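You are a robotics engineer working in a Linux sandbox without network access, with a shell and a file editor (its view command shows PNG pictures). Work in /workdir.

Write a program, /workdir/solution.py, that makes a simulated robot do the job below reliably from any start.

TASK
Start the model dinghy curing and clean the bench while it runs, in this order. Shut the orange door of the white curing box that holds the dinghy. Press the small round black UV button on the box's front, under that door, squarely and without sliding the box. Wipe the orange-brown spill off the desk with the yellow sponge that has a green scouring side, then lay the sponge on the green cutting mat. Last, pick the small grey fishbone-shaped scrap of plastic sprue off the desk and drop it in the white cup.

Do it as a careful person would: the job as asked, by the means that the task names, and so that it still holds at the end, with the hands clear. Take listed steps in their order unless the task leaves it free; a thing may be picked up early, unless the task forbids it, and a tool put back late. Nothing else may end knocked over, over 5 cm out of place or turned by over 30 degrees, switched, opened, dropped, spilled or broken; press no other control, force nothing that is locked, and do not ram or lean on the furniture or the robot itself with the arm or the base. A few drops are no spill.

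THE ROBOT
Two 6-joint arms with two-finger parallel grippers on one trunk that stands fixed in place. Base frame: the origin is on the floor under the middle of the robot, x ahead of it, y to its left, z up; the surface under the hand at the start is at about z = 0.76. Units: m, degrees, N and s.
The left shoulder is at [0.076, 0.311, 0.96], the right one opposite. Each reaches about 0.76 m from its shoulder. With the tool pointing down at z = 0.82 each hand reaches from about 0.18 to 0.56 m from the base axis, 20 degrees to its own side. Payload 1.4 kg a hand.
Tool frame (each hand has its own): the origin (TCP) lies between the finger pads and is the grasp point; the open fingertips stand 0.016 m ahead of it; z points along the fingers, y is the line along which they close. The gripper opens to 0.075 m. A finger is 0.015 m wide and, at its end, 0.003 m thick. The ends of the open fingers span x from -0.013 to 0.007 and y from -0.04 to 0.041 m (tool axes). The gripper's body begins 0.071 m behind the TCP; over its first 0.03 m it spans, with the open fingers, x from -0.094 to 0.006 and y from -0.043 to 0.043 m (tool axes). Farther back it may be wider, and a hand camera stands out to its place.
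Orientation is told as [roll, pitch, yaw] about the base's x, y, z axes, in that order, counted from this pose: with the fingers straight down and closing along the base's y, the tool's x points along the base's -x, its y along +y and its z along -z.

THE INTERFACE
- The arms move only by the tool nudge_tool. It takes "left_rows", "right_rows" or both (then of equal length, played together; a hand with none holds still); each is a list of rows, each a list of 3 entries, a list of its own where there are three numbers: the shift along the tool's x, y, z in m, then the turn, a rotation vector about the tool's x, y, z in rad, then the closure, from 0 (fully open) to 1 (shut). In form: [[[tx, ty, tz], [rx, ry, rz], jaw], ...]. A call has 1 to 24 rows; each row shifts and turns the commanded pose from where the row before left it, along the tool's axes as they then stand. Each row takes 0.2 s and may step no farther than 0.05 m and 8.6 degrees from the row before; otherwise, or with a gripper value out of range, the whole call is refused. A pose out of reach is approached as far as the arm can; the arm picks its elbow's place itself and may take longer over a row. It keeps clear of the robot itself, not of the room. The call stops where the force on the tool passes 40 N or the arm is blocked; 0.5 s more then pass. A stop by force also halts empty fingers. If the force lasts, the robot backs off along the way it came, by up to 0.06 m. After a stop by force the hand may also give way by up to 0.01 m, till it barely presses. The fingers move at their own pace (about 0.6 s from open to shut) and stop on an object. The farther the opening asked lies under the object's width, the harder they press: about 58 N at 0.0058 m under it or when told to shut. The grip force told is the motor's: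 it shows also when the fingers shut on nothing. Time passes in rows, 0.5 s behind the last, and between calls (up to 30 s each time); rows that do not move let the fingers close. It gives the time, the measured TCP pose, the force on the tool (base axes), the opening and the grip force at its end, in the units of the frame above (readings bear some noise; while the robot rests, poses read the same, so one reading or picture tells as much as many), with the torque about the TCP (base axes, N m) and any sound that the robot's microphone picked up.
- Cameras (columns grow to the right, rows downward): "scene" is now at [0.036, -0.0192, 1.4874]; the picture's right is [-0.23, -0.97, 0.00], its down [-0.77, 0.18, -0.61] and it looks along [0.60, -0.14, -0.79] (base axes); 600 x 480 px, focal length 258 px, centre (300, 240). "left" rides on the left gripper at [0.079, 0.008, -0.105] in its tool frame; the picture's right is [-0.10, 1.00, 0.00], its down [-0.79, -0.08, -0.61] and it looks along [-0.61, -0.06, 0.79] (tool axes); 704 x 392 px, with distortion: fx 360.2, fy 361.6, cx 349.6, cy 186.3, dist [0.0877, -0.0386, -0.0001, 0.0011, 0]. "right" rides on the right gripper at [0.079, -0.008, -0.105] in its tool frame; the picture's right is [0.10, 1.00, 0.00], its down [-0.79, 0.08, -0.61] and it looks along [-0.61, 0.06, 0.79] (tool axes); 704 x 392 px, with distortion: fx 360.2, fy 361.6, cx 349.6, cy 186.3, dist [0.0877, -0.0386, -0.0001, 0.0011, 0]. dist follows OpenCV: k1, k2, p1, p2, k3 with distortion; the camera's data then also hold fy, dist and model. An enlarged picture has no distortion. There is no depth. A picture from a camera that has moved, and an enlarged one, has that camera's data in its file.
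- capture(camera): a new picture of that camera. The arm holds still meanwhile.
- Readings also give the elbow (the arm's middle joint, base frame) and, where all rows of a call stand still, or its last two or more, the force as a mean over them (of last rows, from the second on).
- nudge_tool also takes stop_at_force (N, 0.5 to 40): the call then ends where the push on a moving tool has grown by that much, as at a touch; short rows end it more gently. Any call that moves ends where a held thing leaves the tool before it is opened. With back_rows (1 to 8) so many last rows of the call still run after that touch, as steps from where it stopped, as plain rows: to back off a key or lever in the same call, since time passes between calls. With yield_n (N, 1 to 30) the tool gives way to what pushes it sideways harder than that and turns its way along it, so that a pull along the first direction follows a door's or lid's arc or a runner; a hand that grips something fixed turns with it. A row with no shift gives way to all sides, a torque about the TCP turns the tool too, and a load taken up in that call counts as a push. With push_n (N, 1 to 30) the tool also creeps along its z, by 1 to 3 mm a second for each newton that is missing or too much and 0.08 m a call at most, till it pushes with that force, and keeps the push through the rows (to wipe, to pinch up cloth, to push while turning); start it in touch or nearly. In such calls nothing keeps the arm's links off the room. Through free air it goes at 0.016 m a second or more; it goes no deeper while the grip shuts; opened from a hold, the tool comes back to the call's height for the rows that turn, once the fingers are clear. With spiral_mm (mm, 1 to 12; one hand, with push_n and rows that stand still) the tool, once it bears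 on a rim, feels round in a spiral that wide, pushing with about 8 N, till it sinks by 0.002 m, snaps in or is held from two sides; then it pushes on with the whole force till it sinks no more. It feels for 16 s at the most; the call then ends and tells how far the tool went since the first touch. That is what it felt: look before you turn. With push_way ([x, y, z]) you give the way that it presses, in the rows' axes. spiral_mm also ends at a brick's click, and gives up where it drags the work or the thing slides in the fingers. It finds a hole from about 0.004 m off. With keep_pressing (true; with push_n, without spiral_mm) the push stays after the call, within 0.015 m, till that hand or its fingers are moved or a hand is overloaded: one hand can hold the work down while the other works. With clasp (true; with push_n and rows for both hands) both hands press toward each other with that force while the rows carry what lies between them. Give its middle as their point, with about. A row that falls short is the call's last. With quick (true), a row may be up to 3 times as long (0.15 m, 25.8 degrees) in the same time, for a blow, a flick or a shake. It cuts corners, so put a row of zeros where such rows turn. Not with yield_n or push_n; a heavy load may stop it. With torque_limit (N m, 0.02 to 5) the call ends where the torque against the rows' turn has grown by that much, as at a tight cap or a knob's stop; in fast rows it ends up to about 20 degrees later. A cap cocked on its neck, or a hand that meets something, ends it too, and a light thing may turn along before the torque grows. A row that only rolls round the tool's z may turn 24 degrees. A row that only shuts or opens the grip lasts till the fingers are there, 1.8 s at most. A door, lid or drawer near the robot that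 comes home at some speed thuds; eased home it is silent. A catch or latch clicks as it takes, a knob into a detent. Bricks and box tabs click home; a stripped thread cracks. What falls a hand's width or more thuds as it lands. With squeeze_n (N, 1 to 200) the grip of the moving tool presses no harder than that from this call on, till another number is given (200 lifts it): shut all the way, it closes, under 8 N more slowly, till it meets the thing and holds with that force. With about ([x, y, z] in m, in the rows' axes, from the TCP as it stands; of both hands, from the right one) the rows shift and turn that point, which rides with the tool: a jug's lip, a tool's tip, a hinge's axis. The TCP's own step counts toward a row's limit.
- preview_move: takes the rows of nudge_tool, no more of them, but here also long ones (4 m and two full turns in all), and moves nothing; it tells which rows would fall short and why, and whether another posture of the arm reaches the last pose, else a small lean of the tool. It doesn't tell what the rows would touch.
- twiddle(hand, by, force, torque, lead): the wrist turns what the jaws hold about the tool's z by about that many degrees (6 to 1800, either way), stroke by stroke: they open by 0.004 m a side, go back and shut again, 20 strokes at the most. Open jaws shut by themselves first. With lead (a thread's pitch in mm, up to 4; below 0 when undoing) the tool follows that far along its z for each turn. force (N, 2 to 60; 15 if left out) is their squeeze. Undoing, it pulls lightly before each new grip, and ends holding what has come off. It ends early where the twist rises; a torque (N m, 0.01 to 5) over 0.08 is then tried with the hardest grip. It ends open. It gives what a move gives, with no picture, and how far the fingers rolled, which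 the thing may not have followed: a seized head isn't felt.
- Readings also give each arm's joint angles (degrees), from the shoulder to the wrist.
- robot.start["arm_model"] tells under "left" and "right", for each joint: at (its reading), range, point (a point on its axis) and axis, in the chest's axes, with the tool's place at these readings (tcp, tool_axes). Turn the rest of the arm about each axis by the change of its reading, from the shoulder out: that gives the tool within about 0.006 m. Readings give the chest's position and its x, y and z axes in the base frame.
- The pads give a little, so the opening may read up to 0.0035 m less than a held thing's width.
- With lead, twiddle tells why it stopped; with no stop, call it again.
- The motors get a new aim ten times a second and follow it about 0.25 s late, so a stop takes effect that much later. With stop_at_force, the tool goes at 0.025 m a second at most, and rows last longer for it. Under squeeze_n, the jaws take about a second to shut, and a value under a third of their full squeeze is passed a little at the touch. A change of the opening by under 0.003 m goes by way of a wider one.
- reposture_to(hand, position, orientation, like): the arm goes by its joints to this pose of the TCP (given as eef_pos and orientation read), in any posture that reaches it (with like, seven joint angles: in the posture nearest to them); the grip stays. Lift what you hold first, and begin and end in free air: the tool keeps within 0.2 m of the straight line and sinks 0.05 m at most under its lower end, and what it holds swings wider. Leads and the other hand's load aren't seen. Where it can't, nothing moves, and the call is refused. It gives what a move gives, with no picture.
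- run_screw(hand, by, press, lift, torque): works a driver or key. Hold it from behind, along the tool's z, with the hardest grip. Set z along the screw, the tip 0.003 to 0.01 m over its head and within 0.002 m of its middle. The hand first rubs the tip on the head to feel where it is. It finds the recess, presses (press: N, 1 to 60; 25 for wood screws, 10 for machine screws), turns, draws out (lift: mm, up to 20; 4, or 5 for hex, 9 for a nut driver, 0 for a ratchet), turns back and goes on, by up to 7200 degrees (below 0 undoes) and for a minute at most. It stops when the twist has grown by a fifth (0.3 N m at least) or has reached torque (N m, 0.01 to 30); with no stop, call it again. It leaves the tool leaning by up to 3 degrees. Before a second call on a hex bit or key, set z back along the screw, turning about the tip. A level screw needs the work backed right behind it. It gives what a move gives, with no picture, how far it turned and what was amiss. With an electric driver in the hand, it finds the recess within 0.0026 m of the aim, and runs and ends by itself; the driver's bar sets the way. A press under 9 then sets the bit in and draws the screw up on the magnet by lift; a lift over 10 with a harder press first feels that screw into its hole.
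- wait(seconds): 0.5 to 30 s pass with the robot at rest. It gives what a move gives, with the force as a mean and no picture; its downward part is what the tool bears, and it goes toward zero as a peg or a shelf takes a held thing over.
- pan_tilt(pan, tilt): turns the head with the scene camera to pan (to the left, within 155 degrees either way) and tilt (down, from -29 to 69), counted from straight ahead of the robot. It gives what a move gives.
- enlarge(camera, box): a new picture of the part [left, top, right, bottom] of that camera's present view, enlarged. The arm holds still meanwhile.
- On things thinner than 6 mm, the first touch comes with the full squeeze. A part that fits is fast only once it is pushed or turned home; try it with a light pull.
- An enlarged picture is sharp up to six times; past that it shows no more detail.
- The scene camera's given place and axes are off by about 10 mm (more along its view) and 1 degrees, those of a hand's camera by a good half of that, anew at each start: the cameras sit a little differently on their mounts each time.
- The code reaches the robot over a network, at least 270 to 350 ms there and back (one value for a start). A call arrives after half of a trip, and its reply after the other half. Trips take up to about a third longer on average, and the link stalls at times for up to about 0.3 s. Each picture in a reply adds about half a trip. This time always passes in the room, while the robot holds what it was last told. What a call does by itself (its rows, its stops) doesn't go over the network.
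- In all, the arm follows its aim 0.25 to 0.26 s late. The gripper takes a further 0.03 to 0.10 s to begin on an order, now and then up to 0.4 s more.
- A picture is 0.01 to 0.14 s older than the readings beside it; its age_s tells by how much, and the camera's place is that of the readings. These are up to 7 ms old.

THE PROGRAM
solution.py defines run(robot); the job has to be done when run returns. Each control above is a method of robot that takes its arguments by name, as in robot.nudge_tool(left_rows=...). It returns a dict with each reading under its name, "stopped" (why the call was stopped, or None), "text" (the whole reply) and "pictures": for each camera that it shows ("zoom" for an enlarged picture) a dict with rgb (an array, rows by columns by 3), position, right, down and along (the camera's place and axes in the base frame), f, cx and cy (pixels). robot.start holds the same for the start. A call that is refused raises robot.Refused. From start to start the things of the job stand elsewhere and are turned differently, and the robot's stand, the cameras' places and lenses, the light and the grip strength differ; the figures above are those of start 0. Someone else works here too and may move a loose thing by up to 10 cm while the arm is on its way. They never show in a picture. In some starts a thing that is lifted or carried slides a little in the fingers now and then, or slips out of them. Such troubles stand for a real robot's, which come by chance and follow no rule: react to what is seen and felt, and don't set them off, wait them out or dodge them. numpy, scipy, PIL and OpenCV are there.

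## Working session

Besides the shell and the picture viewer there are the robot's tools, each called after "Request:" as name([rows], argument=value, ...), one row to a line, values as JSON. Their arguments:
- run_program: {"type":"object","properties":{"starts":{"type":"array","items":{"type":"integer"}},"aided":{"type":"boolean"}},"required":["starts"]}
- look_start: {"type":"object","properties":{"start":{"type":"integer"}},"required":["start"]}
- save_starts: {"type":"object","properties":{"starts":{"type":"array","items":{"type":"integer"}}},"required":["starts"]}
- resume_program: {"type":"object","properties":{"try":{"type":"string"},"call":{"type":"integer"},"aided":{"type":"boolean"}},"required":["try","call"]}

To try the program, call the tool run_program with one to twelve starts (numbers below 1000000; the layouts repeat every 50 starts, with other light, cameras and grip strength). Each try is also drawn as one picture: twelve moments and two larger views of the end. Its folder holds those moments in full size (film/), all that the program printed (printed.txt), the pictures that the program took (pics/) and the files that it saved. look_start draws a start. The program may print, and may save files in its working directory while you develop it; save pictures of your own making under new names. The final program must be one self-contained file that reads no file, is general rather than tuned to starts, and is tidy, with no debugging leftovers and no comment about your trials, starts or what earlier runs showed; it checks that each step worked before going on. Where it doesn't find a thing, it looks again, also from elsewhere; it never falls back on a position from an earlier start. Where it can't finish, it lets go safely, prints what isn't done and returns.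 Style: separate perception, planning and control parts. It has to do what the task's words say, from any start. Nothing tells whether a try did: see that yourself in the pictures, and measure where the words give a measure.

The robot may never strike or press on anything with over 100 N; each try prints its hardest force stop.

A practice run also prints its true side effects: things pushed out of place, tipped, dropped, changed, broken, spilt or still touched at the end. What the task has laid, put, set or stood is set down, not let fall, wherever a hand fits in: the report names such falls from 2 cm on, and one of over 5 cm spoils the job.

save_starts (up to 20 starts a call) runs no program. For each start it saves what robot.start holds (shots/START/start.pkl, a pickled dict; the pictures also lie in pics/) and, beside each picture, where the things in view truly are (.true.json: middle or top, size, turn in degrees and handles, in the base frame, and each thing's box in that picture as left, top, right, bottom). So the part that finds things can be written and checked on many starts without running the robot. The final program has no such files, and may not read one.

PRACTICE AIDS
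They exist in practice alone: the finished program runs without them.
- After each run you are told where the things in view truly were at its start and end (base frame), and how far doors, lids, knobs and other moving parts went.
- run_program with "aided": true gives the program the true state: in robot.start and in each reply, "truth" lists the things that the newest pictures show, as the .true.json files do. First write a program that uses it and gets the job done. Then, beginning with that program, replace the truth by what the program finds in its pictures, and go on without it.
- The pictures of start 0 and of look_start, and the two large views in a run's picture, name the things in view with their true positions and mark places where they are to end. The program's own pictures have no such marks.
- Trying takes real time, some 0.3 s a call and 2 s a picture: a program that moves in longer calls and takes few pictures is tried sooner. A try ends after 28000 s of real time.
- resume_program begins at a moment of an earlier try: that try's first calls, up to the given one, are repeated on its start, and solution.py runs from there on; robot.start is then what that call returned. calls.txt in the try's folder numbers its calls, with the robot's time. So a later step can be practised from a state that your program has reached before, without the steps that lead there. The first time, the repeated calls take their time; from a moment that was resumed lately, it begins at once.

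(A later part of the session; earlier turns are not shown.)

```bash
cd /workdir; cat src/b_percep.py | head -420
```

```text
# =============================================================================
# Perception
# =============================================================================

def camera_pose(picture):
    return rigid(np.column_stack([picture["right"], picture["down"], picture["along"]]), picture["position"])


def ramp(values, zero, one):
    return np.clip((values - zero) / (one - zero), 0.0, 1.0)


def grid(*axes):
    return np.stack(np.meshgrid(*axes, indexing="ij"), -1)


def pick(image, pixels, outside=0.0):
    """Values of an image at an array of pixels (two axes, then column and row)."""
    return cv2.remap(np.asarray(image, np.float32), np.asarray(pixels, np.float32), None, cv2.INTER_LINEAR,
                     borderMode=cv2.BORDER_CONSTANT, borderValue=outside)


def meet_level(camera, rays, height):
    """Where rays of a camera meet the level plane at that height."""
    way = rays @ camera[:3, :3].T
    return camera[:3, 3] + way * ((height - camera[2, 3]) / np.minimum(way[..., 2:], -1e-3))


def largest_patch(mask):
    count, labels, stats, _ = cv2.connectedComponentsWithStats(mask.astype(np.uint8))
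    return labels == 1 + np.argmax(stats[1:, cv2.CC_STAT_AREA]) if count > 1 else mask.astype(bool)


class View:
    """A picture and its camera's pose. Colours are logarithms, counted from the desk's wood."""

    def __init__(self, picture, pose):
        self.pose, self.rgb = pose, np.asarray(picture["rgb"])
        self.focal = np.array([picture["f"], picture.get("fy", picture["f"])])
        self.centre = np.array([picture["cx"], picture["cy"]]) - 0.5
        self.lens = np.array(picture.get("dist", np.zeros(5)), float)
        red, green, blue = np.moveaxis(np.log(cv2.GaussianBlur(self.rgb.astype(np.float32), (0, 0), 0.6) + 8), -1, 0)
        colours = np.stack([(red + green + blue) / 3, green - red, blue - green])
        desk = grid(np.arange(0.22, 0.75, 0.005), np.arange(-0.5, 0.33, 0.005), [DESK_Z])[:, :, 0]
        seen = np.array([self.sample(channel, desk).ravel() for channel in colours]).T
        seen = seen[(seen[:, 1] < -0.02) & (seen[:, 2] > -0.3) & (seen[:, 0] > 4.3)]
        wood = np.median(seen, axis=0) if len(seen) > 30 else np.array([5.15, -0.13, -0.04])
        self.light, self.green, self.blue = colours - wood[:, None, None].astype(np.float32)

    def seen_from(self, pose):
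        other = copy.copy(self)
        other.pose = pose
        return other

    def project(self, points):
        """Pixels (column, row) of points; far outside the picture for those behind the camera."""
        local = (np.asarray(points) - self.pose[:3, 3]) @ self.pose[:3, :3]
        flat = np.clip(local[..., :2] / np.maximum(local[..., 2:], 1e-6), -1.3, 1.3)
        square = (flat ** 2).sum(-1, keepdims=True)
        return self.centre + self.focal * flat * (1 + square * (self.lens[0] + square * self.lens[1]))

    def rays(self, pixels):
        """Directions of pixels in the camera's own axes."""
        flat = bent = (np.asarray(pixels) - self.centre) / self.focal
        for _ in range(5):
            square = (flat ** 2).sum(-1, keepdims=True)
            flat = bent / (1 + square * (self.lens[0] + square * self.lens[1]))
        return np.concatenate([flat, np.ones_like(flat[..., :1])], -1)

    def sample(self, image, points, outside=0.0):
        return pick(image, self.project(points), outside)


# ---- The mat, and calibration on it -----------------------------------------

def mat_outline(view):
    """Rays to points on the mat's edge, where it borders on bare wood."""
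    teal = (view.green > 0.3) & (view.green + 2.8 * view.blue > 0.0) & (view.blue < 0.08)
    teal = cv2.morphologyEx(teal.astype(np.uint8), cv2.MORPH_CLOSE, np.ones((3, 3), np.uint8))
    patch = largest_patch(cv2.morphologyEx(teal, cv2.MORPH_OPEN, np.ones((3, 3), np.uint8)))
    if patch.sum() < 1500:
        raise Trouble("the mat is not to be seen")
    contours, _ = cv2.findContours(patch.astype(np.uint8), cv2.RETR_EXTERNAL, cv2.CHAIN_APPROX_NONE)
    edge = max(contours, key=len)[:, 0].astype(float)
    along = np.roll(edge, -5, 0) - np.roll(edge, 5, 0)
    outward = np.c_[-along[:, 1], along[:, 0]] / np.maximum(np.linalg.norm(along, axis=1, keepdims=True), 1)
    steps = np.arange(-3.5, 3.6, 0.5)
    across = edge[:, None] + steps[:, None] * outward[:, None]
    red = pick(view.rgb[..., 0], across)
    rise = np.clip(np.diff(red), 0, None) ** 2
    middle = rise @ (steps[1:] - 0.25) / (rise.sum(1) + 1e-6)
    green, blue, light = (pick(image, across, 9.0)[:, -1] for image in (view.green, view.blue, view.light))
    on_wood = (np.abs(green) < 0.15) & (np.abs(blue) < 0.15) & (np.abs(light) < 0.45)
    if on_wood.sum() < 100:
        raise Trouble("the mat's edge is not to be seen")
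    return view.rays((edge + middle[:, None] * outward)[on_wood][::3])


def mat_misfit(rays, camera, mat):
    """How far outside the mat's outline each ray passes."""
    local = np.linalg.inv(mat) @ camera
    return np.minimum(*((np.abs(meet_level(local, rays, height)[:, :2]) - MAT_SIZE[:2] / 2).max(1)
                        for height in (0.0, MAT_SIZE[2])))


def fit(misfit, spread):
    """Unknowns, each expected within its spread of zero, that bring most of the misfits (m) to zero."""
    unknowns = np.zeros(len(spread))
    for tolerance in (0.02, 0.004, 0.001):
        def residuals(change):
            scaled = misfit((unknowns + change) * spread) / tolerance
            return np.r_[np.sign(scaled) * np.sqrt(np.log1p(scaled ** 2)) * 12 / np.sqrt(len(scaled)),
                         unknowns + change]
        unknowns = unknowns + least_squares(residuals, np.zeros(len(spread)), max_nfev=30).x
    return unknowns * spread, np.median(np.abs(misfit(unknowns * spread)))


def rough_mat(view):
    points = meet_level(view.pose, mat_outline(view), DESK_Z)
    (x, y), sides, angle = cv2.minAreaRect(points[:, :2].astype(np.float32))
    return on_desk(x, y, (angle + 90.0 * (sides[0] > sides[1]) + 90.0) % 180.0 - 90.0)


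def calibrate_head(view, mat):
    """The camera's true pose within its told one, and the mat's pose."""
    def poses(unknowns):
        return (rigid(rotation("xyz", unknowns[:3]), unknowns[3:6]), mat @ on_desk(*unknowns[6:], z=0.0))

    def misfit(unknowns):
        correction, moved_mat = poses(unknowns)
        return mat_misfit(rays, view.pose @ correction, moved_mat)

    rays = mat_outline(view)
    unknowns, error = fit(misfit, np.array([1.0, 1.0, 1.0, 0.01, 0.01, 0.02, 0.2, 0.2, 20.0]))
    if error > 0.0015:
        raise Trouble("the green patch is not shaped like the mat")
    return poses(unknowns)


# ---- Things, found by laying probe points of their shape over the picture -----

def placed(points, places):
    """Points of a thing's frame, for each of the places (x, y, z, yaw)."""
    cos, sin = np.cos(np.radians(places[:, 3:])), np.sin(np.radians(places[:, 3:]))
    x, y, z = np.asarray(points).T
    return np.stack([cos * x - sin * y, sin * x + cos * y, z + 0 * cos], -1) + places[:, None, :3]


def spots(around, reach, step):
    """A square grid of points on the desk."""
    offsets = np.arange(-reach, reach + step / 2, step)
    return grid(around[0] + offsets, around[1] + offsets, [DESK_Z])[:, :, 0]


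def turned_places(points, yaws):
    return np.c_[np.repeat(points, len(yaws), 0), np.tile(yaws, len(points))]


def best_place(view, score, places, step, turn_step, near=False):
    """The pose that scores best, and its score: first among the places, then on ever finer grids.

    From near by a thing's size tells its distance, so its height is left free.
    """
    if not len(places):
        return None, -np.inf
    scores = np.concatenate([score(places[first:first + 2000]) for first in range(0, len(places), 2000)])
    place = places[np.argmax(scores)]
    sight = (place[:3] - view.pose[:3, 3]) / np.linalg.norm(place[:3] - view.pose[:3, 3])
    axes = [view.pose[:3, 0], np.cross(sight, view.pose[:3, 0]), 3 * sight] if near else np.eye(3)[:2]
    axes = [[*(step * axis), 0.0] for axis in axes] + [[0.0, 0.0, 0.0, turn_step]] * (turn_step > 0)
    counts = grid(*[np.arange(-2, 3)] * len(axes)).reshape(-1, len(axes))
    moves = counts[np.argsort(np.abs(counts).sum(1))] @ axes
    for scale in (1.0, 1.0, 0.5, 0.5, 0.25, 0.12):
        scores = score(place + scale * moves)
        place = place + scale * moves[np.argmax(scores)]
    return on_desk(place[0], place[1], place[3], place[2]), scores.max()


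def contrast(view, image, inside, outside, places):
    """By how much the image is brighter at each inside probe than at its outside partner."""
    return np.nan_to_num(view.sample(image, placed(inside, places), np.nan)
                         - view.sample(image, placed(outside, places), np.nan))


def rectangle_probes(half, margin):
    """Points along the sides of a rectangle that is grown by margin; the corners are left out."""
    along = np.linspace(-0.75, 0.75, 7)
    return np.array([point for sign in (-1, 1) for part in along
                     for point in ([sign * (half[0] + margin), part * half[1], 0.0],
                                   [part * half[0], sign * (half[1] + margin), 0.0])])


def find_sponge(view, around, reach, near=False):
    """The sponge, by the outline of its green side."""
    green = ramp(view.green, 0.15, 0.4) * ramp(view.green + 2.8 * view.blue, 0.05, -0.1)
    margins, top = (0.0008, 0.002, 0.005), SPONGE_SIZE[2] * UP
    inside, outside = (np.vstack([rectangle_probes(SPONGE_SIZE / 2, sign * margin) + top for margin in margins])
                       for sign in (-1, 1))

    def greenness(points, places):
        return np.minimum(*(view.sample(green, placed(points - drop * UP, places), np.nan)
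                            for drop in (0.0, SCOURER_THICKNESS)))

    def score(places):
        return np.nan_to_num(greenness(inside, places) - greenness(outside, places)).mean(1)

    points = spots(around, reach, 0.005)
    points = points[view.sample(green, points + top) > 0.5]
    pose, value = best_place(view, score, turned_places(points, np.arange(-90, 90, 10)), 0.002, 4.0, near)
    return pose if value > 0.45 else None


def find_sprue(view, around, reach, near=False):
    """The sprue: a spine and three ribs that are bluer than the wood on both their sides."""
    cool = np.clip(view.green + view.blue, -0.1, 0.3)
    spine = [(x, 0.0, 0.002) for x in (-0.027, -0.016, -0.011, -0.006, 0.006, 0.01, 0.014, 0.027)]
    ribs = [(x, y, 0.002) for x in (-0.021, 0.0, 0.021) for y in (-0.011, -0.006, 0.006, 0.011)]
    bones = np.array(spine + ribs)
    aside = np.array([(0.0, 0.004, 0.0)] * len(spine) + [(0.004, 0.0, 0.0)] * len(ribs))

    def score(places):
        on, left, right = (view.sample(cool, placed(bones + side * aside, places)) for side in (0, -1, 1))
        ridge = on - np.maximum(left, right)
        return (np.minimum(ridge, 0.06) + 0.3 * ridge).mean(1)

    points = spots(around, reach, 0.0015)
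    level = view.sample(cool, points + 0.002 * UP)
    wood = (np.abs(view.green) < 0.2) & (view.light > (-1.5 if near else -0.6))
    bare = cv2.blur(view.sample(wood, points), (21, 21)) > 0.7
    stands_out = np.where(bare, cv2.blur(level, (3, 3)) - cv2.blur(level, (13, 13)), -1.0)
    points = points.reshape(-1, 3)[np.argsort(-stands_out.ravel())[:1200]]
    pose, value = best_place(view, score, turned_places(points, np.arange(-90, 90, 5)), 0.001, 2.0, near)
    return pose if value > 0.05 else None


def cup_probes(elevation):
    """The cup as seen along +x from above: its outline and its rim, each as points with outward normals."""
    sight = np.array([np.cos(elevation), 0.0, -np.sin(elevation)])

    def arc(radius, height, first, last, count):
        out = np.array([direction(angle) for angle in np.linspace(first, last, count)])
        normals = np.cross(sight, np.cross(UP, out))
        return np.stack([radius * out + height * UP, normals / np.linalg.norm(normals, axis=1, keepdims=True)])

    walls = [arc(CUP_FOOT_RADIUS + part * (CUP_RADIUS - CUP_FOOT_RADIUS), part * CUP_HEIGHT, -90, 90, 2)
             for part in np.linspace(0.05, 0.85, 7)]
    outline = [arc(CUP_RADIUS, CUP_HEIGHT, -75, 75, 9), arc(CUP_FOOT_RADIUS, 0.0, 120, 240, 5), *walls]
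    return np.concatenate(outline, 1), arc(CUP_RADIUS - 0.0007, CUP_HEIGHT, 0, 345, 24)


def find_cup(view, around, reach, near=False):
    """The cup: an even grey shape whose rim, seen from above, is a bright ring."""
    eye = view.pose[:3, 3]
    grey = ramp(view.green, -0.06, 0.03) * ramp(view.green + view.blue, 0.34, 0.24) * ramp(view.light, -1.4, -1.0)
    tone = np.where(view.green + view.blue < 0.3, view.green, -0.1)
    points = spots(around, reach, 0.002)
    points = points[cv2.blur(view.sample(grey, points + 0.045 * UP), (11, 11)) > 0.6]
    if not len(points):
        return None
    sight = np.median(points, axis=0) + 0.04 * UP - eye
    elevation = np.arctan2(-sight[2], np.hypot(*sight[:2]))
    (edge, outward), (rim, rim_outward) = cup_probes(elevation)
    body = np.array([(0.0, y, z) for y in (-0.018, 0.0, 0.018) for z in (0.012, 0.03, 0.048)])

    def score(places):
        places = np.c_[places[:, :3], np.degrees(np.arctan2(places[:, 1] - eye[1], places[:, 0] - eye[0]))]
        shade = np.abs(contrast(view, view.light, edge - 0.001 * outward, edge + 0.001 * outward, places))
        tint = contrast(view, tone, edge - 0.002 * outward, edge + 0.002 * outward, places)
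        shine = contrast(view, view.light, rim, rim - 0.002 * rim_outward, places)
        parts = [np.clip(part, -1, 1).mean(1) for part in (shade / 0.15, tint / 0.07, shine / 0.12)]
        weights = [1.0, 1.0, ramp(elevation, 0.2, 0.7)]
        return np.average(parts, axis=0, weights=weights) * view.sample(grey, placed(body, places)).mean(1)

    pose, value = best_place(view, score, turned_places(points, [0.0]), 0.0015, 0.0, near)
    return pose if value > (0.4 if near else 0.5) else None


def thin_blue_in_cup(view, cup):
    """By how much the bluest thin shape in the cup's mouth stands out from what is beside it."""
    mouth = cup[:3, 3] + CUP_HEIGHT * UP
    toward_eye = (view.pose[:3, 3] - mouth) * [1, 1, 0]
    points = spots(mouth, CUP_RADIUS + 0.005, 0.0005) + (mouth[2] - DESK_Z) * UP
    inside = np.linalg.norm(points - mouth - 0.002 * toward_eye / np.linalg.norm(toward_eye), axis=-1) < 0.0245
    cool = cv2.GaussianBlur(view.sample(view.green + view.blue, points), (0, 0), 1.0)
    cool = np.where(inside, cool, np.maximum(cool, np.median(cool[inside])))
    thin = cv2.morphologyEx(cool, cv2.MORPH_TOPHAT, cv2.getStructuringElement(cv2.MORPH_ELLIPSE, (15, 15)))
    return np.percentile(thin[inside], 99.0)


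def sprue_is_in_cup(view, cup):
    return thin_blue_in_cup(view, cup) > 0.052


def button_probes(radius):
    return np.array([BUTTON + [0.0, radius * x, radius * y] for x, y, _ in map(direction, np.arange(0, 360, 15))])


def darkness(view, inside, outside, places):
    return np.clip(contrast(view, -view.light, inside, outside, places) / 0.6, -1.0, 1.0).mean(1)


def find_box(view, around, reach):
    """The curing box, by its white roof with the dark gap under it, its display and its button."""
    white = ramp(view.green, 0.0, 0.04) * ramp(view.green, 0.26, 0.2) * ramp(view.light, -0.3, -0.1)
    roof = grid([0.01, 0.04], np.linspace(-0.085, 0.085, 5), [BOX_SIZE[2]]).reshape(-1, 3)
    eaves = grid([0.0], np.linspace(-0.085, 0.085, 12), [BOX_SIZE[2] - 0.005]).reshape(-1, 3)

    def button(margin):
        return button_probes(BUTTON_RADIUS + margin)[::2] + [0.002, 0.0, 0.0]

    def display(margin):
        return DISPLAY + rectangle_probes(DISPLAY_HALF, margin)[:, [2, 0, 1]]

    def score(places):
        total = 0.0
        for margin in (0.001, 0.003):
            total += (darkness(view, button(-margin), button(margin), places)
                      + darkness(view, display(-margin), display(margin), places)
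                      + darkness(view, eaves - margin * UP, eaves + margin * UP, places)) / 6
        return total * view.sample(white, placed(roof, places)).mean(1)

    points = spots(around, reach, 0.003)
    points = points[cv2.blur(view.sample(white, points + [0.025, 0.0, BOX_SIZE[2]]), (41, 9)) > 0.7]
    pose, value = best_place(view, score, turned_places(points, np.arange(-12, 13, 4)), 0.002, 2.0)
    return pose if value > 0.25 else None


def find_door_angle(view, box):
    """How far the orange door stands open, by its free edge and its upper and lower edges."""
    orange = ramp(view.green, -0.2, -0.45)
    half = np.array([DOOR_WIDTH, BOX_SIZE[2] - DOOR_BOTTOM]) / 2
    angles = np.arange(-3.0, 112.0, 0.25)
    hinge = apply(box, HINGE)
    places = np.c_[np.tile(hinge, (len(angles), 1)), yaw_of(box) - angles]
    scores = 0.0
    for margin in (0.002, 0.005, 0.012):
        inside, outside = (rectangle_probes(half, sign * margin)[:, [2, 0, 1]] + [0, -half[0], DOOR_BOTTOM + half[1]]
                           for sign in (-1, 1))
        scores += contrast(view, orange, inside, outside, places).mean(1) / 3
    return angles[np.argmax(scores)] if scores.max() > 0.25 else None


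def find_fingertips(views):
    """Pixels of the two open fingertips: the tops of the shapes that stay dark in all the views."""
    brightest = np.max([view.light + 0.8 * np.clip(np.abs(view.green - 0.1) - 0.1, 0.0, 1.0) for view in views], 0)
    tips, first_row = [], 90
    for left, right in ((190, 340), (370, 520)):
        window = np.exp(brightest[first_row:230, left:right])
        level = (np.percentile(window[70:], 10) + np.percentile(window[:40], 30)) / 2
        finger = largest_patch(cv2.morphologyEx((window < level).astype(np.uint8), cv2.MORPH_OPEN, np.ones((3, 3))))
        end = np.argmax(finger.any(1)) + 6
        columns = np.nonzero(finger[:end])[1]
        tips.append((left + columns.mean(), first_row + end - 0.5 - len(columns) / 8.0))
    return np.array(tips)


def calibrate_mount(views, mount, opening):
    """The hand camera's true pose on the tool, from where it sees the fingertips; None if they don't fit."""
    tips = np.array([[0.0055, side * (opening / 2 + 0.002), 0.0148] for side in (-1, 1)])
    rays = views[0].rays(find_fingertips(views)) @ mount[:3, :3].T
    rays /= np.linalg.norm(rays, axis=1, keepdims=True)
    across = np.eye(3) - rays[:, :, None] * rays[:, None]
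    place = np.linalg.lstsq(across.reshape(-1, 3), (across @ tips[..., None]).ravel(), rcond=None)[0]
    error = np.linalg.norm(across @ (tips - place)[..., None])
    if error > 0.002 or np.linalg.norm(place - mount[:3, 3]) > 0.03:
        return None
    return rigid(mount[:3, :3], place)


def calibrate_arm(side, sights, mount, mat):
    """The arm's true kinematics, from sights of the mat: pairs of joint angles and outline rays."""
    def misfit(unknowns):
        arm = Arm(side, unknowns[:6], unknowns[6:])
        return np.concatenate([mat_misfit(rays, arm.pose(joints) @ mount, mat) for joints, rays in sights])

    unknowns, error = fit(misfit, np.array([1.0, 0.7, 0.7, 3.0, 3.0, 3.0, 0.012, 0.012, 0.012]))
    return Arm(side, unknowns[:6], unknowns[6:]) if error < 0.002 else None


def find_button(view, box):
    """The box's pose as it appears from near by: by the dark button, and then by the white ring on it."""
    def dark(places):
        return darkness(view, button_probes(0.005), button_probes(0.012), places)

    def ring(places):
        on, inside, outside = (view.sample(view.light, placed(button_probes(RING_RADIUS + grown), places))
                               for grown in (0.0, -0.001, 0.001))
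        return np.clip((on - (inside + outside) / 2) / 0.6, -0.5, 1.0).mean(1)

    def across(pose, reach, step):
        offsets = np.arange(-reach, reach + step / 2, step)
        return apply(pose, grid([0.0], offsets, offsets).reshape(-1, 3))

    places = turned_places(across(box, 0.026, 0.001), [yaw_of(box)])
    scores = dark(places)
    rough = on_desk(*places[np.argmax(scores)][[0, 1, 3, 2]])
    sight = apply(rough, BUTTON) - view.pose[:3, 3]
    points = across(rough, 0.005, 0.0005) + np.linspace(-0.16, 0.16, 9)[:, None, None] * sight
    pose, value = best_place(view, ring, turned_places(points.reshape(-1, 3), [yaw_of(box)]), 0.0006, 0.0, near=True)
    return pose if scores.max() > 0.5 and value > 0.25 else None


def read_display(view, box):
    """The pattern on the box's display, scaled so that the product of two like ones sums to 1."""
    steps = np.linspace(-0.85, 0.85, 40)
    pattern = view.sample(view.light, apply(box, DISPLAY + grid([0.0], *np.outer(DISPLAY_HALF, steps))[0]))
    pattern = cv2.GaussianBlur(pattern, (0, 0), 1.0) - pattern.mean()
    return pattern / np.linalg.norm(pattern)


def is_wet(view, points):
    """Where on a grid of points the desk is brown with spill."""
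    brown = (view.green > -0.45) & (view.green < 0.3 * view.blue + 0.12) & (view.light > -0.8)
    return view.sample(-view.blue * brown, points) > 0.2


def find_spill(view, around, reach):
    """Points on and closely round the largest brown patch of the desk."""
    points = spots(around, reach, SPILL_GRID)
    patch = largest_patch(cv2.morphologyEx(is_wet(view, points).astype(np.uint8), cv2.MORPH_OPEN, np.ones((5, 5))))
```

```bash
cd /workdir; tail -4 src/b_percep.py; cat src/c_plan.py
```

```text
    patch = largest_patch(cv2.morphologyEx(is_wet(view, points).astype(np.uint8), cv2.MORPH_OPEN, np.ones((5, 5))))
    if patch.sum() * SPILL_GRID ** 2 < 0.001:
        return None
    return points[cv2.dilate(patch.astype(np.uint8), np.ones((7, 7))) > 0]
# =============================================================================
# Planning
# =============================================================================

class Arm:
    """Kinematics of one arm. Joints: swing, shoulder, elbow, wrist pitch, wrist yaw, roll."""

    LOW = np.array([-140.0, -88.0, 2.0, -88.0, -88.0, -118.0])
    HIGH = np.array([140.0, 118.0, 175.0, 88.0, 88.0, 118.0])
    SHOULDER_OUT, UPPER, WRIST = 0.02, 0.264, 0.074
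    FORE, FORE_BEND = np.hypot(0.245, 0.06), np.arctan2(0.06, 0.245)
    WRIST_TO_TOOL = np.array([0.044, 0.0, 0.1663])

    def __init__(self, side, offsets=np.zeros(6), shift=np.zeros(3)):
        """offsets and shift are what the true joints and base differ by from those read."""
        self.side, self.offsets, self.shift = side, offsets, shift
        self.base = np.array([0.06, 0.3 * side, 0.96]) + shift

    def links(self, joints):
        """Tool poses, and the places of elbow, wrist pitch motor and wrist yaw motor."""
        swing, shoulder, elbow, pitch, yaw, roll = np.radians(np.atleast_2d(joints) + self.offsets).T
        out = np.stack([np.cos(swing), np.sin(swing), 0 * swing], -1)

        def along(angle):
            return out * np.sin(angle)[:, None] + UP * np.cos(angle)[:, None]

        lean = shoulder + elbow + pitch - np.pi
        at_elbow = self.base + self.SHOULDER_OUT * out + self.UPPER * along(shoulder)
        at_pitch = at_elbow + self.FORE * along(shoulder + elbow - self.FORE_BEND)
        at_wrist = at_pitch - self.WRIST * along(lean)
        turn = (Rotation.from_euler("z", swing[:, None])
                * Rotation.from_euler("YXZ", np.c_[lean, yaw, roll])).as_matrix() @ TOOL_DOWN
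        tool = rigid(turn, at_wrist + turn @ self.WRIST_TO_TOOL)
        return tool, at_elbow, at_pitch, at_wrist + 0.055 * along(lean + np.pi / 2)

    def pose(self, joints):
        poses = self.links(joints)[0]
        return poses[0] if np.ndim(joints) == 1 else poses

    def joints(self, poses):
        """Joint angles for tool poses; not-a-number where a pose is too far away."""
        stack = np.reshape(poses, (-1, 4, 4))
        wrist = stack[:, :3, 3] - stack[:, :3, :3] @ self.WRIST_TO_TOOL - self.base
        swing = np.arctan2(wrist[:, 1], wrist[:, 0])
        local = Rotation.from_euler("z", -swing[:, None]).as_matrix() @ stack[:, :3, :3] @ TOOL_DOWN
        lean = np.arctan2(local[:, 0, 2], local[:, 2, 2])
        yaw = -np.arcsin(np.clip(local[:, 1, 2], -1, 1))
        roll = np.arctan2(local[:, 1, 0], local[:, 1, 1])
        out = np.hypot(wrist[:, 0], wrist[:, 1]) - self.SHOULDER_OUT + self.WRIST * np.sin(lean)
        up = wrist[:, 2] + self.WRIST * np.cos(lean)
        span = np.hypot(out, up)
        with np.errstate(invalid="ignore"):
            shoulder = np.arctan2(out, up) - np.arccos(
                (self.UPPER ** 2 + span ** 2 - self.FORE ** 2) / (2 * self.UPPER * span))
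        elbow = np.arctan2(out - self.UPPER * np.sin(shoulder), up - self.UPPER * np.cos(shoulder))
        elbow = (elbow + self.FORE_BEND - shoulder) % (2 * np.pi)
        joints = np.degrees(np.c_[swing, shoulder, elbow, lean - shoulder - elbow + np.pi, yaw, roll])
        joints -= self.offsets
        return joints[0] if np.ndim(poses) == 2 else joints

    def slack(self, joints):
        """Degrees left to the nearest joint limit or to a stretched elbow."""
        joints = np.atleast_2d(joints)
        room = np.minimum(joints - self.LOW, self.HIGH - joints).min(-1)
        return np.nan_to_num(np.minimum(room, (joints[:, 2] - 30.0) / 2), nan=-90.0)

    def heading_to(self, point):
        return np.degrees(np.arctan2(point[1] - self.base[1], point[0] - self.base[0]))

    def spheres(self, joints, opening, load=()):
        """Centres (posture, sphere, 3) and radii of spheres that cover hand, load and forearm."""
        tool, elbow, pitch_motor, yaw_motor = self.links(joints)
        hand = np.array(hand_spheres(opening) + list(load))
        centres = np.einsum("nij,sj->nsi", tool[:, :3, :3], hand[:, :3]) + tool[:, None, :3, 3]
        forearm = [elbow + part * (pitch_motor - elbow) for part in np.linspace(0.0, 1.0, 5)]
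        return (np.concatenate([centres, np.stack(forearm + [yaw_motor], 1)], 1),
                np.r_[hand[:, 3], [0.045] * 5, 0.04])


FINGER_SPHERES = 6


def hand_spheres(opening):
    """(x, y, z, radius) in the tool frame; the first FINGER_SPHERES are the fingers' ends."""
    finger = [(0.003, 0.002, 0.012, 0.004), (-0.002, 0.003, 0.0, 0.007), (-0.006, 0.005, -0.015, 0.010),
              (-0.010, 0.010, -0.032, 0.014), (-0.016, 0.014, -0.052, 0.018),
              (-0.045, 0.014, -0.066, 0.016), (-0.078, 0.014, -0.068, 0.016)]
    fingers = [(x, side * (opening / 2 + y), z, radius) for x, y, z, radius in finger for side in (-1, 1)]
    plate = [(x, y, -0.084, 0.017) for x in (-0.081, -0.044, -0.007) for y in (-0.031, 0.0, 0.031)]
    barrel = [(-0.044, 0.0, z, 0.034) for z in (-0.115, -0.145, -0.175, -0.205)]
    camera = [(0.005, 0.0, -0.12, 0.012), (0.03, 0.0, -0.118, 0.012), (0.055, 0.0, -0.116, 0.012),
              (0.087, 0.0, -0.115, 0.024)]
    return fingers + plate + barrel + camera


@dataclass
class Solid:
    """An obstacle: a cuboid between two corners of a frame, or an upright cylinder within them."""
    name: str
    frame: np.ndarray
    low: tuple
    high: tuple
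    round: bool = False

    def distance(self, points):
        low, high = np.array(self.low), np.array(self.high)
        local = (points - self.frame[:3, 3]) @ self.frame[:3, :3] - (low + high) / 2
        beyond = np.abs(local) - (high - low) / 2
        if self.round:
            beyond[..., 0] = beyond[..., 1] = np.hypot(local[..., 0], local[..., 1]) - high[0]
            beyond = beyond[..., 1:]
        return np.linalg.norm(np.maximum(beyond, 0), axis=-1) + np.minimum(beyond.max(-1), 0)


@dataclass
class Bench:
    """What is known of the things on the desk."""
    mat: np.ndarray = None
    box: np.ndarray = None
    door_angle: float = 0.0
    cup: np.ndarray = None
    sponge: np.ndarray = None
    sprue: np.ndarray = None
    spill: np.ndarray = field(default_factory=lambda: np.zeros((0, 3)))

    def is_over_desk(self, points):
        """Within the stretch of desk between the near side of the mat and the front and left side of the box."""
        return ((points[..., 0] > self.mat[0, 3] - MAT_SIZE[0] / 2 - 0.03) & (points[..., 0] < self.box[0, 3])
                & (points[..., 1] < self.box[1, 3] + BOX_SIZE[1] / 2))

    def solids(self, without=()):
        solids = [Solid("desk", on_desk(0, 0), (-1, -2, -1), (2, 2, 0))]
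        if self.box is not None:
            door, (depth, width, height) = door_pose(self.box, self.door_angle), BOX_SIZE
            solids += [Solid("box", self.box, (0, -width / 2, 0), (depth, width / 2, height)),
                       Solid("back row", self.box, (0.06, -2, 0), (1, 0, 0.12)),
                       Solid("door", door, (-0.003, -DOOR_WIDTH, DOOR_BOTTOM), (0.003, 0, height)),
                       Solid("handle", door, (-0.034, -0.186, 0.08), (0, -0.172, 0.16))]
        if self.cup is not None:
            solids.append(cup_solid(self.cup))
        if self.sponge is not None:
            solids.append(Solid("sponge", self.sponge, SPONGE_SIZE * [-0.5, -0.5, 0], SPONGE_SIZE * [0.5, 0.5, 1]))
        return [solid for solid in solids if solid.name not in without]


def cup_solid(cup):
    return Solid("cup", cup, (-CUP_RADIUS, -CUP_RADIUS, 0), (CUP_RADIUS, CUP_RADIUS, CUP_HEIGHT), round=True)


def clearance(arm, joints, solids, opening, load=(), touching=()):
    """Least gap to the solids for each posture. The fingers' ends may meet those named in touching."""
    centres, radii = arm.spheres(np.nan_to_num(joints), opening, load)
    least = np.full(len(centres), 1.0)
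    for solid in solids:
        gaps = solid.distance(centres) - radii
        least = np.minimum(least, gaps[:, FINGER_SPHERES if solid.name in touching else 0:].min(1))
    return np.where(arm.slack(joints) > 1.0, least, -1.0)


def joint_line(start, end, step=3.0):
    count = max(int(np.ceil(np.abs(end - start).max() / step)), 1)
    return start + np.arange(1, count + 1)[:, None] / count * (end - start)


def plan_transit(arm, start, goal, solids, opening, load=(), wanted=0.035):
    """Joint path to a goal pose through free air, by way of raised or drawn-back poses if need be."""
    def detours(joints):
        pose = arm.pose(joints)
        back = -direction(arm.heading_to(pose[:3, 3]))
        found = arm.joints(np.array([shifted(pose, rise * UP + retreat * back)
                                     for rise in (0.0, 0.05, 0.1, 0.16) for retreat in (0.0, 0.07, 0.15)]))
        return [joints] + list(found[1:][arm.slack(found[1:]) > 2.0])

    end = arm.joints(goal)
    if arm.slack(end)[0] < 1.0:
        raise Trouble("a pose is out of reach")
    at_ends = clearance(arm, np.array([start, end]), solids, opening, load)
    best, best_lack = None, np.inf
    routes = [np.array([start, first, last, end]) for first in detours(start) for last in detours(end)]
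    for route in sorted(routes, key=lambda stops: np.abs(np.diff(stops, axis=0)).sum()):
        path = np.vstack([joint_line(a, b) for a, b in zip(route, route[1:]) if np.abs(a - b).max() > 1e-6]
                         or [end])
        tips = arm.pose(path)[:, :3, 3]
        needed = np.minimum.reduce([np.full(len(path), wanted),
                                    at_ends[0] + 0.2 * np.linalg.norm(tips - arm.pose(start)[:3, 3], axis=1),
                                    at_ends[1] + 0.2 * np.linalg.norm(tips - goal[:3, 3], axis=1)])
        lack = (needed - clearance(arm, path, solids, opening, load)).max()
        if lack < best_lack:
            best, best_lack = path, lack
        if lack < 0.003:
            break
    if best_lack > 0.02:
        raise Trouble("no free way for the arm")
    return best


def rest_pose(arm):
    """Beside the robot, out of the head camera's view of the work."""
    return tool_pose(np.array([0.2, 0.5 * arm.side, 1.0]), 40.0 * arm.side, 0.0)


def overview_pose(arm, middle, turn):
    """High over the desk, with middle just beyond the fingertips in the hand camera's picture."""
    poses = tool_pose(middle, arm.heading_to(middle) + turn, [5.0, 12.0, 19.0, 26.0], tool_point=(-0.155, 0.0, 0.29))
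    return poses[np.argmax(np.minimum(arm.slack(arm.joints(poses)), 8.0))]


def room(arm, ways, solids, opening, load=(), touching=()):
    """For each way (a row of poses), the least room to spare: gap to the solids, or reach in hand."""
    joints = arm.joints(ways.reshape(-1, 4, 4))
    spare = np.minimum(clearance(arm, joints, solids, opening, load, touching), 0.002 * arm.slack(joints))
    return spare.reshape(ways.shape[:-2]).min(-1)


def drawn_back(pose, distance, aside=0.0):
    """The pose moved back along its fingers, and aside toward its camera."""
    return pose @ rigid(np.eye(3), [aside, 0.0, -distance])


def approach(grasp):
    """Poses to look from, first from farther and then from near by, and the grasp itself."""
    return np.stack([drawn_back(grasp, 0.07, 0.015), drawn_back(grasp, 0.04, 0.004), grasp], -3)


def options(*axes):
    return grid(*axes).reshape(-1, len(axes)).T


def hidden_part(arm, joints, load, eye, points):
    """For each posture, the share of the points that the arm hides from the eye."""
    centres, radii = arm.spheres(np.nan_to_num(joints), FULL_OPENING, load)
    sights = (points - eye) / np.linalg.norm(points - eye, axis=1, keepdims=True)
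    squared_miss = ((centres - eye) ** 2).sum(-1, keepdims=True) - ((centres - eye) @ sights.T) ** 2
    return (squared_miss < (radii[:, None] + 0.01) ** 2).any(1).mean(1)


def plan_step_aside(arm, bench, tool, load, eye, points):
    """A pose near the tool's, as high and still over the desk, that lets the eye see the points."""
    here = tool[:3, 3]
    xs, ys, turns = options(np.arange(-0.18, 0.19, 0.03), np.arange(-0.27, 0.28, 0.03), [0.0, -40.0, 40.0])
    poses = rigid(rotation("z", turns[:, None]) @ tool[:3, :3], here + np.c_[xs, ys, 0 * xs])
    solids = bench.solids(without=("desk", "sponge"))
    usable = bench.is_over_desk(poses[:, :3, 3]) & (room(arm, poses[:, None], solids, 0.06, load) > 0.012)
    cost = hidden_part(arm, arm.joints(poses), load, eye, points) + 0.2 * np.hypot(xs, ys) + 1e-4 * np.abs(turns)
    return poses[np.argmin(np.where(usable, cost, np.inf))] if usable.any() else tool


# ---- Door and button ----------------------------------------------------------

def door_push_pose(box, angle):
    """Shut fingertips on the outer face of the door, between hinge and handle."""
    point = apply(door_pose(box, angle), [-0.004, -0.13, 0.14])
    return tool_pose(point, yaw_of(box) - 10.0 - 0.3 * angle, 55.0, tool_point=FINGERTIP)


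def door_way(box, start, end, step):
    count = int(np.ceil(abs(start - end) / step)) + 1
    return np.array([door_push_pose(box, angle) for angle in np.linspace(start, end, max(count, 2))])


def press_pose(box, roll, gap):
    """Shut fingertips that far in front of the button, the fingers as level as the desk allows."""
    return tool_pose(apply(box, BUTTON - [gap, 0.0, 0.0]), yaw_of(box), 72.0, roll, tool_point=FINGERTIP)


def press_way(box, roll):
    """Poses to start from, to look from twice, and at the touch."""
    return np.array([drawn_back(shifted(press_pose(box, roll, gap), rise * UP), 0.0, aside)
                     for gap, rise, aside in ((0.06, 0.025, -0.008), (0.04, 0.008, -0.008), (0.026, 0, 0), (0, 0, 0))])


def plan_press(arm, bench):
    """The roll of the hand that leaves most room for the press."""
    solids = bench.solids(without=("box", "door", "handle", "desk"))
    return max((90.0, -90.0), key=lambda roll: min(room(arm, press_way(bench.box, roll), solids, 0.0), 0.02))


# ---- The cup ------------------------------------------------------------------

CUP_GRIP_HEIGHT, CUP_LIFT = 0.047, 0.008


def cup_gap(centres, radii, places):
    """Gap between spheres and a cup at each of the places."""
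    return (cup_solid(np.eye(4)).distance(centres.reshape(-1, 3) - places[:, None]).reshape(len(places), -1, len(radii))
            - radii).min((1, 2))


def cup_gap_to_start(arm, bench, places):
    """Room that a cup at each of the places leaves for shutting the door and pressing the button."""
    edge = np.array([apply(door_pose(bench.box, angle), [0.0, -reach, DOOR_BOTTOM])
                     for angle in np.arange(0.0, bench.door_angle + 3.0, 3.0)
                     for reach in np.linspace(0.02, DOOR_WIDTH, 10)])
    presses = [cup_gap(*arm.spheres(arm.joints(press_way(bench.box, roll)), 0.0), places) for roll in (90.0, -90.0)]
    return np.minimum(cup_gap(edge, np.array([0.003]), places), np.max(presses, axis=0))


def flat_gap(bench, points):
    """Distance along the desk from points to the flat things: mat, sprue and spill."""
    mat = Solid("mat", bench.mat, MAT_SIZE * [-0.5, -0.5, 0], MAT_SIZE * [0.5, 0.5, 1])
    gaps = [mat.distance(points)]
    if bench.sprue is not None:
        gaps.append(np.linalg.norm(points - bench.sprue[:3, 3], axis=-1) - SPRUE_LENGTH / 2)
    if len(bench.spill):
        gaps.append(np.linalg.norm(points[..., None, :] - bench.spill[::4], axis=-1).min(-1))
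    return np.min(gaps, axis=0)


def free_cup_places(bench):
    """Places on bare desk between the robot, the mat and the box where the cup may stand for a while."""
    places = spots(bench.cup[:3, 3], 0.24, 0.015).reshape(-1, 3)
    inside = bench.is_over_desk(places + [-0.04, 0.04, 0.0]) & bench.is_over_desk(places)
    inside &= flat_gap(bench, places) > CUP_RADIUS + 0.005
    gaps = [solid.distance(places + 0.03 * UP) for solid in bench.solids(without=("desk", "cup"))]
    return places[inside & (np.min(gaps, axis=0) > CUP_RADIUS + 0.03)]


def cup_places_clear_of(arm, bench, points):
    """Free places well away from the points and well within the arm's reach."""
    places = free_cup_places(bench)
    away = np.linalg.norm(places[:, None] - points, axis=-1).min(1) > 0.15
    return places[away & (np.abs(np.linalg.norm((places - arm.base)[:, :2], axis=1) - 0.5) < 0.14)]


def track_costs(bench, places):
    """What speaks against carrying the cup low and straight to each place: distance, and things in the way."""
    start = bench.cup[:3, 3]
    tracks = start + np.linspace(0.0, 1.0, 13)[:, None] * (places - start)[:, None]
    gaps = np.min([solid.distance(tracks + height * UP) for height in (0.02, 0.06)
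                   for solid in bench.solids(without=("desk", "cup"))], axis=0) - CUP_RADIUS
    from_ends = np.linalg.norm(tracks[:, :, None] - tracks[:, None, [0, -1]], axis=-1)
    needed = np.minimum(0.012, (gaps[:, None, [0, -1]] - 0.001 + 0.15 * from_ends).min(-1))
    over_flat = np.clip(CUP_FOOT_RADIUS - flat_gap(bench, tracks), 0.0, 0.005)
    return 0.04 * np.linalg.norm(places - start, axis=1) + (2 * np.maximum(needed - gaps, 0.0) + over_flat).max(1)


def carried(pose, pivot, shift, turn):
    """The pose after what it holds has been shifted, and turned about the upright through pivot."""
    return on_desk(*(pivot + shift)[:2], turn) @ np.linalg.inv(on_desk(*pivot[:2])) @ pose


def plan_cup_move(arms, bench, places, turns):
    """The arm, the grasp, and the place and turn for the cup, chosen from those given."""
    if not len(places):
        raise Trouble("there is no free place for the cup")
    start, solids, costs = bench.cup[:3, 3], bench.solids(without=("cup",)), track_costs(bench, places)
    headings, tilts = options(np.arange(0.0, 360.0, 10.0), [0.0, 12.0, 24.0, 34.0, 43.0, 50.0, 55.0])
    grasps = tool_pose(start + CUP_GRIP_HEIGHT * UP, headings, tilts)
    best, best_merit = None, -0.012
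    for arm in arms:
        picking = np.minimum(room(arm, approach(grasps), solids, FULL_OPENING), 0.018) - 2e-5 * tilts
        chosen = np.argsort(-picking)[:30]
        for index, turn in itertools.product(np.argsort(costs), turns):
            cost = costs[index] + 5e-5 * abs(turn) * (len(turns) > 1) + 0.003 * (arm is not arms[0])
            if picking.max() - cost <= best_merit:
                continue
            stages = [carried(grasps[chosen], start, part * (places[index] - start), part * turn)
                      for part in (0.25, 0.5, 0.75, 1.0)]
            ways = np.concatenate([np.stack(stages[:-1], 1), approach(stages[-1])], 1)
            spare = np.minimum(picking[chosen], room(arm, ways, solids, FULL_OPENING))
            if spare.max() > 0.002 and spare.max() - cost > best_merit:
                best, best_merit = (arm, grasps[chosen[np.argmax(spare)]], places[index], turn), spare.max() - cost
    if best is None:
        raise Trouble("there is no room to move the cup")
    return best


# ---- The sponge ---------------------------------------------------------------

SPONGE_GRIP_HEIGHT, SPONGE_LIFT = 0.026, 0.022


def sponge_load(held):
    return [(*apply(held, [x, y, 0.018]), 0.02) for x in (-0.03, 0.0, 0.03) for y in (-0.015, 0.015)]


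def wipe_strokes(spill, yaw):
    """Sponge poses, to and fro broadside, that pass over all of the spill."""
    frame = on_desk(0.0, 0.0, yaw)
    local = apply(np.linalg.inv(frame), spill)[:, :2]
    low, high = local.min(0), local.max(0)
    middle = (low + high) / 2
    spread = np.maximum((high - low) / 2 + [-0.017, 0.003], [0.01, 0.033])
    corners = [(-1, -1), (-1, 1), (1, 1), (1, -1), (0, -1), (0, 1)]
    return np.array([frame @ on_desk(*(middle + corner * spread), z=0.0) for corner in corners])


def plan_wipe(arm, bench, held):
    """The strokes that leave most room to the arm and to the things nearby, and that room."""
    strokes = np.array([wipe_strokes(bench.spill, yaw) for yaw in np.arange(0.0, 360.0, 15.0)])
    tools = strokes @ np.linalg.inv(held)
    solids = bench.solids(without=("sponge", "desk"))
    spare = room(arm, np.concatenate([tools, shifted(tools[:, ::5], 0.04 * UP)], 1), solids, 0.06, sponge_load(held))
    merit = np.minimum(spare, 0.025)
    if bench.sprue is not None:
        local = np.abs((np.linalg.inv(strokes) @ bench.sprue)[..., :2, 3]) - SPONGE_SIZE[:2] / 2
        merit += 0.2 * np.minimum(np.linalg.norm(np.maximum(local, 0.0), axis=-1).min(1), 0.045)
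    best = np.argmax(merit - 1e-5 * np.abs(np.nan_to_num(arm.joints(tools[:, 0])[:, 5])))
    return strokes[best], spare[best]


def plan_laying(arm, bench, held):
    """The sponge's pose well inside the mat that leaves the arm most room, and that room."""
    xs, ys, yaws = options(np.linspace(-0.04, 0.04, 3), np.linspace(-0.08, 0.08, 5), np.arange(0.0, 360.0, 20.0))
    poses = bench.mat @ rigid(rotation("z", yaws[:, None]), np.c_[xs, ys, 0 * xs + MAT_SIZE[2]])
    tools = poses @ np.linalg.inv(held)
    ways = np.stack([tools, shifted(tools, 0.04 * UP), drawn_back(tools, 0.06)], 1)
    spare = room(arm, ways, bench.solids(without=("sponge", "desk")), FULL_OPENING, sponge_load(held))
    best = np.argmax(np.minimum(spare, 0.02) - 0.05 * np.hypot(xs, ys)
                     - 1e-5 * np.abs(np.nan_to_num(arm.joints(tools)[:, 5])))
    return poses[best], spare[best]


def plan_low_carry(arm, bench, held, start, end):
    """Tool poses that take the sponge level from start to end, as low and direct as there is room for."""
    solids, pivot, shift = bench.solids(without=("sponge", "desk")), start[:3, 3], end[:3, 3] - start[:3, 3]
    turn = (yaw_of(end) - yaw_of(start) + 180.0) % 360.0 - 180.0
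    parts = np.linspace(0.0, 1.0, 17)
    bulges = np.sin(np.pi * parts)[:, None] * np.cross(UP, shift) / max(np.linalg.norm(shift), 1e-6)
    best, best_merit = None, -np.inf
    for height, bulge, whole_turn in itertools.product((SPONGE_LIFT, 0.045, 0.08), (0.0, 0.04, -0.04, 0.08, -0.08),
                                                       (turn, turn - 360.0 * np.sign(turn))):
        way = np.array([shifted(carried(start, pivot, part * shift + bulge * aside, part * whole_turn), height * UP)
                        for part, aside in zip(parts, bulges)]) @ np.linalg.inv(held)
        spare = room(arm, way, solids, 0.06, sponge_load(held))
        merit = min(spare, 0.015) - 0.08 * height - 0.02 * abs(bulge) - 1e-6 * abs(whole_turn)
        if spare > 0.0 and merit > best_merit:
            best, best_merit = way, merit
    if best is None:
        raise Trouble("there is no way to carry the sponge")
    return best


def plan_sponge_grasp(arms, bench):
    """An arm and a grasp across the sponge with which it can also wipe and reach the mat; None if there is none."""
    best, best_merit = None, -np.inf
    for arm, end, tilt in itertools.product(arms, (0.0, 180.0), (0.0, 12.0, 22.0, 30.0, 38.0, 45.0)):
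        grasp = bench.sponge @ tool_pose(SPONGE_GRIP_HEIGHT * UP, end, tilt)
        held = np.linalg.inv(grasp) @ bench.sponge
        spare = room(arm, approach(grasp), bench.solids(without=("sponge",)), FULL_OPENING, touching=("desk",))
        if spare > 0.002:
            spare = min(spare, plan_laying(arm, bench, held)[1], 0.016)
        if spare > 0.002 and len(bench.spill):
            spare = min(spare, plan_wipe(arm, bench, held)[1])
        merit = spare - 1e-4 * tilt - 0.002 * (arm is not arms[0])
        if spare > 0.005 and merit > best_merit:
            best, best_merit = (arm, grasp), merit
    return best


# ---- The sprue ----------------------------------------------------------------

SPRUE_OPENING = 0.044


def sprue_load(held):
    return [(*apply(held, [x, 0.0, 0.002]), 0.013) for x in (-RIB_SPACING, 0.0, RIB_SPACING)]


def drop_ways(cup, held, headings, tilts):
    """Tool poses that slide the held sprue end first into the cup's mouth."""
    mouth = cup[:3, 3] + CUP_HEIGHT * UP
    low_end = np.sign(held[0, 0])
    poses = [tool_pose(mouth + rise * UP, headings, tilts, tool_point=apply(held, [low_end * along, 0.0, 0.002]))
             for rise, along in ((0.04, 0.02), (0.012, 0.02), (0.0, 0.002))]
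    return np.stack(poses, -3)


def plan_drop(arm, bench, held):
    """The way into the cup, with the sprue hanging as steeply as there is room for, and that room."""
    headings, tilts = options(arm.heading_to(bench.cup[:3, 3]) + np.arange(-60.0, 61.0, 10.0),
                              np.arange(35.0, 81.0, 5.0))
    ways = drop_ways(bench.cup, held, headings, tilts)
    steepness = np.degrees(np.arcsin(np.abs((ways[:, 0] @ held)[:, 2, 0])))
    spare = room(arm, ways, bench.solids(without=("cup",)), SPRUE_OPENING)
    spare = np.where(steepness > 44.0, np.minimum(spare, 0.02), -1.0)
    best = np.argmax(spare + 4e-4 * np.minimum(steepness, 62.0) - 2e-5 * np.abs(headings - np.median(headings)))
    return ways[best], spare[best]


def plan_cup_view(arm, bench, held, drop):
    """Near the drop pose and turned much like it, with the cup beside the sprue in the hand camera's picture."""
    heading = np.degrees(np.arctan2(drop[1, 2], drop[0, 2]))
    poses = np.concatenate([tool_pose(bench.cup[:3, 3] + CUP_HEIGHT / 2 * UP, heading, [45.0, 38.0, 30.0, 52.0],
                                      tool_point=(-0.016, aside, 0.1)) for aside in (0.055, -0.055, 0.0)])
    spare = room(arm, poses[:, None], bench.solids(), SPRUE_OPENING, sprue_load(held))
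    return poses[np.argmax(np.minimum(spare, 0.016))]


def plan_look_into_cup(arm, bench):
    """As steep a view of the cup's mouth as there is room for; None if there is none."""
    mouth = bench.cup[:3, 3] + CUP_HEIGHT * UP
    tilts, turns = options(np.arange(-10.0, 36.0, 5.0), [0.0, -30.0, 30.0])
    poses = tool_pose(mouth, arm.heading_to(mouth) + turns, tilts, tool_point=(0.0, 0.0, 0.1))
    usable = room(arm, poses[:, None], bench.solids(), FULL_OPENING) > 0.016
    return poses[np.argmax(usable)] if usable.any() else None


def plan_sprue_grasp(arms, bench):
    """An arm that also reaches the cup, and a grasp on the tips of an end rib; None if there is none."""
    best, best_merit = None, -np.inf
    for arm, end, tilt in itertools.product(arms, (0.0, 180.0), (0.0, 8.0, -8.0, 16.0, -16.0, 24.0)):
        grasp = bench.sprue @ on_desk(0.0, 0.0, end, z=0.0) @ tool_pose(RIB_SPACING * direction(0.0), 0.0, tilt,
                                                                        tool_point=PAD_END)
        spare = min(room(arm, approach(grasp), bench.solids(), SPRUE_OPENING, touching=("desk",)), 0.012)
        if spare > 0.002:
            spare = min(spare, plan_drop(arm, bench, np.linalg.inv(grasp) @ bench.sprue)[1])
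        merit = spare - 3e-4 * abs(tilt) - 0.002 * (arm is not arms[0])
        if spare > 0.002 and merit > best_merit:
            best, best_merit = (arm, grasp), merit
    return best
```

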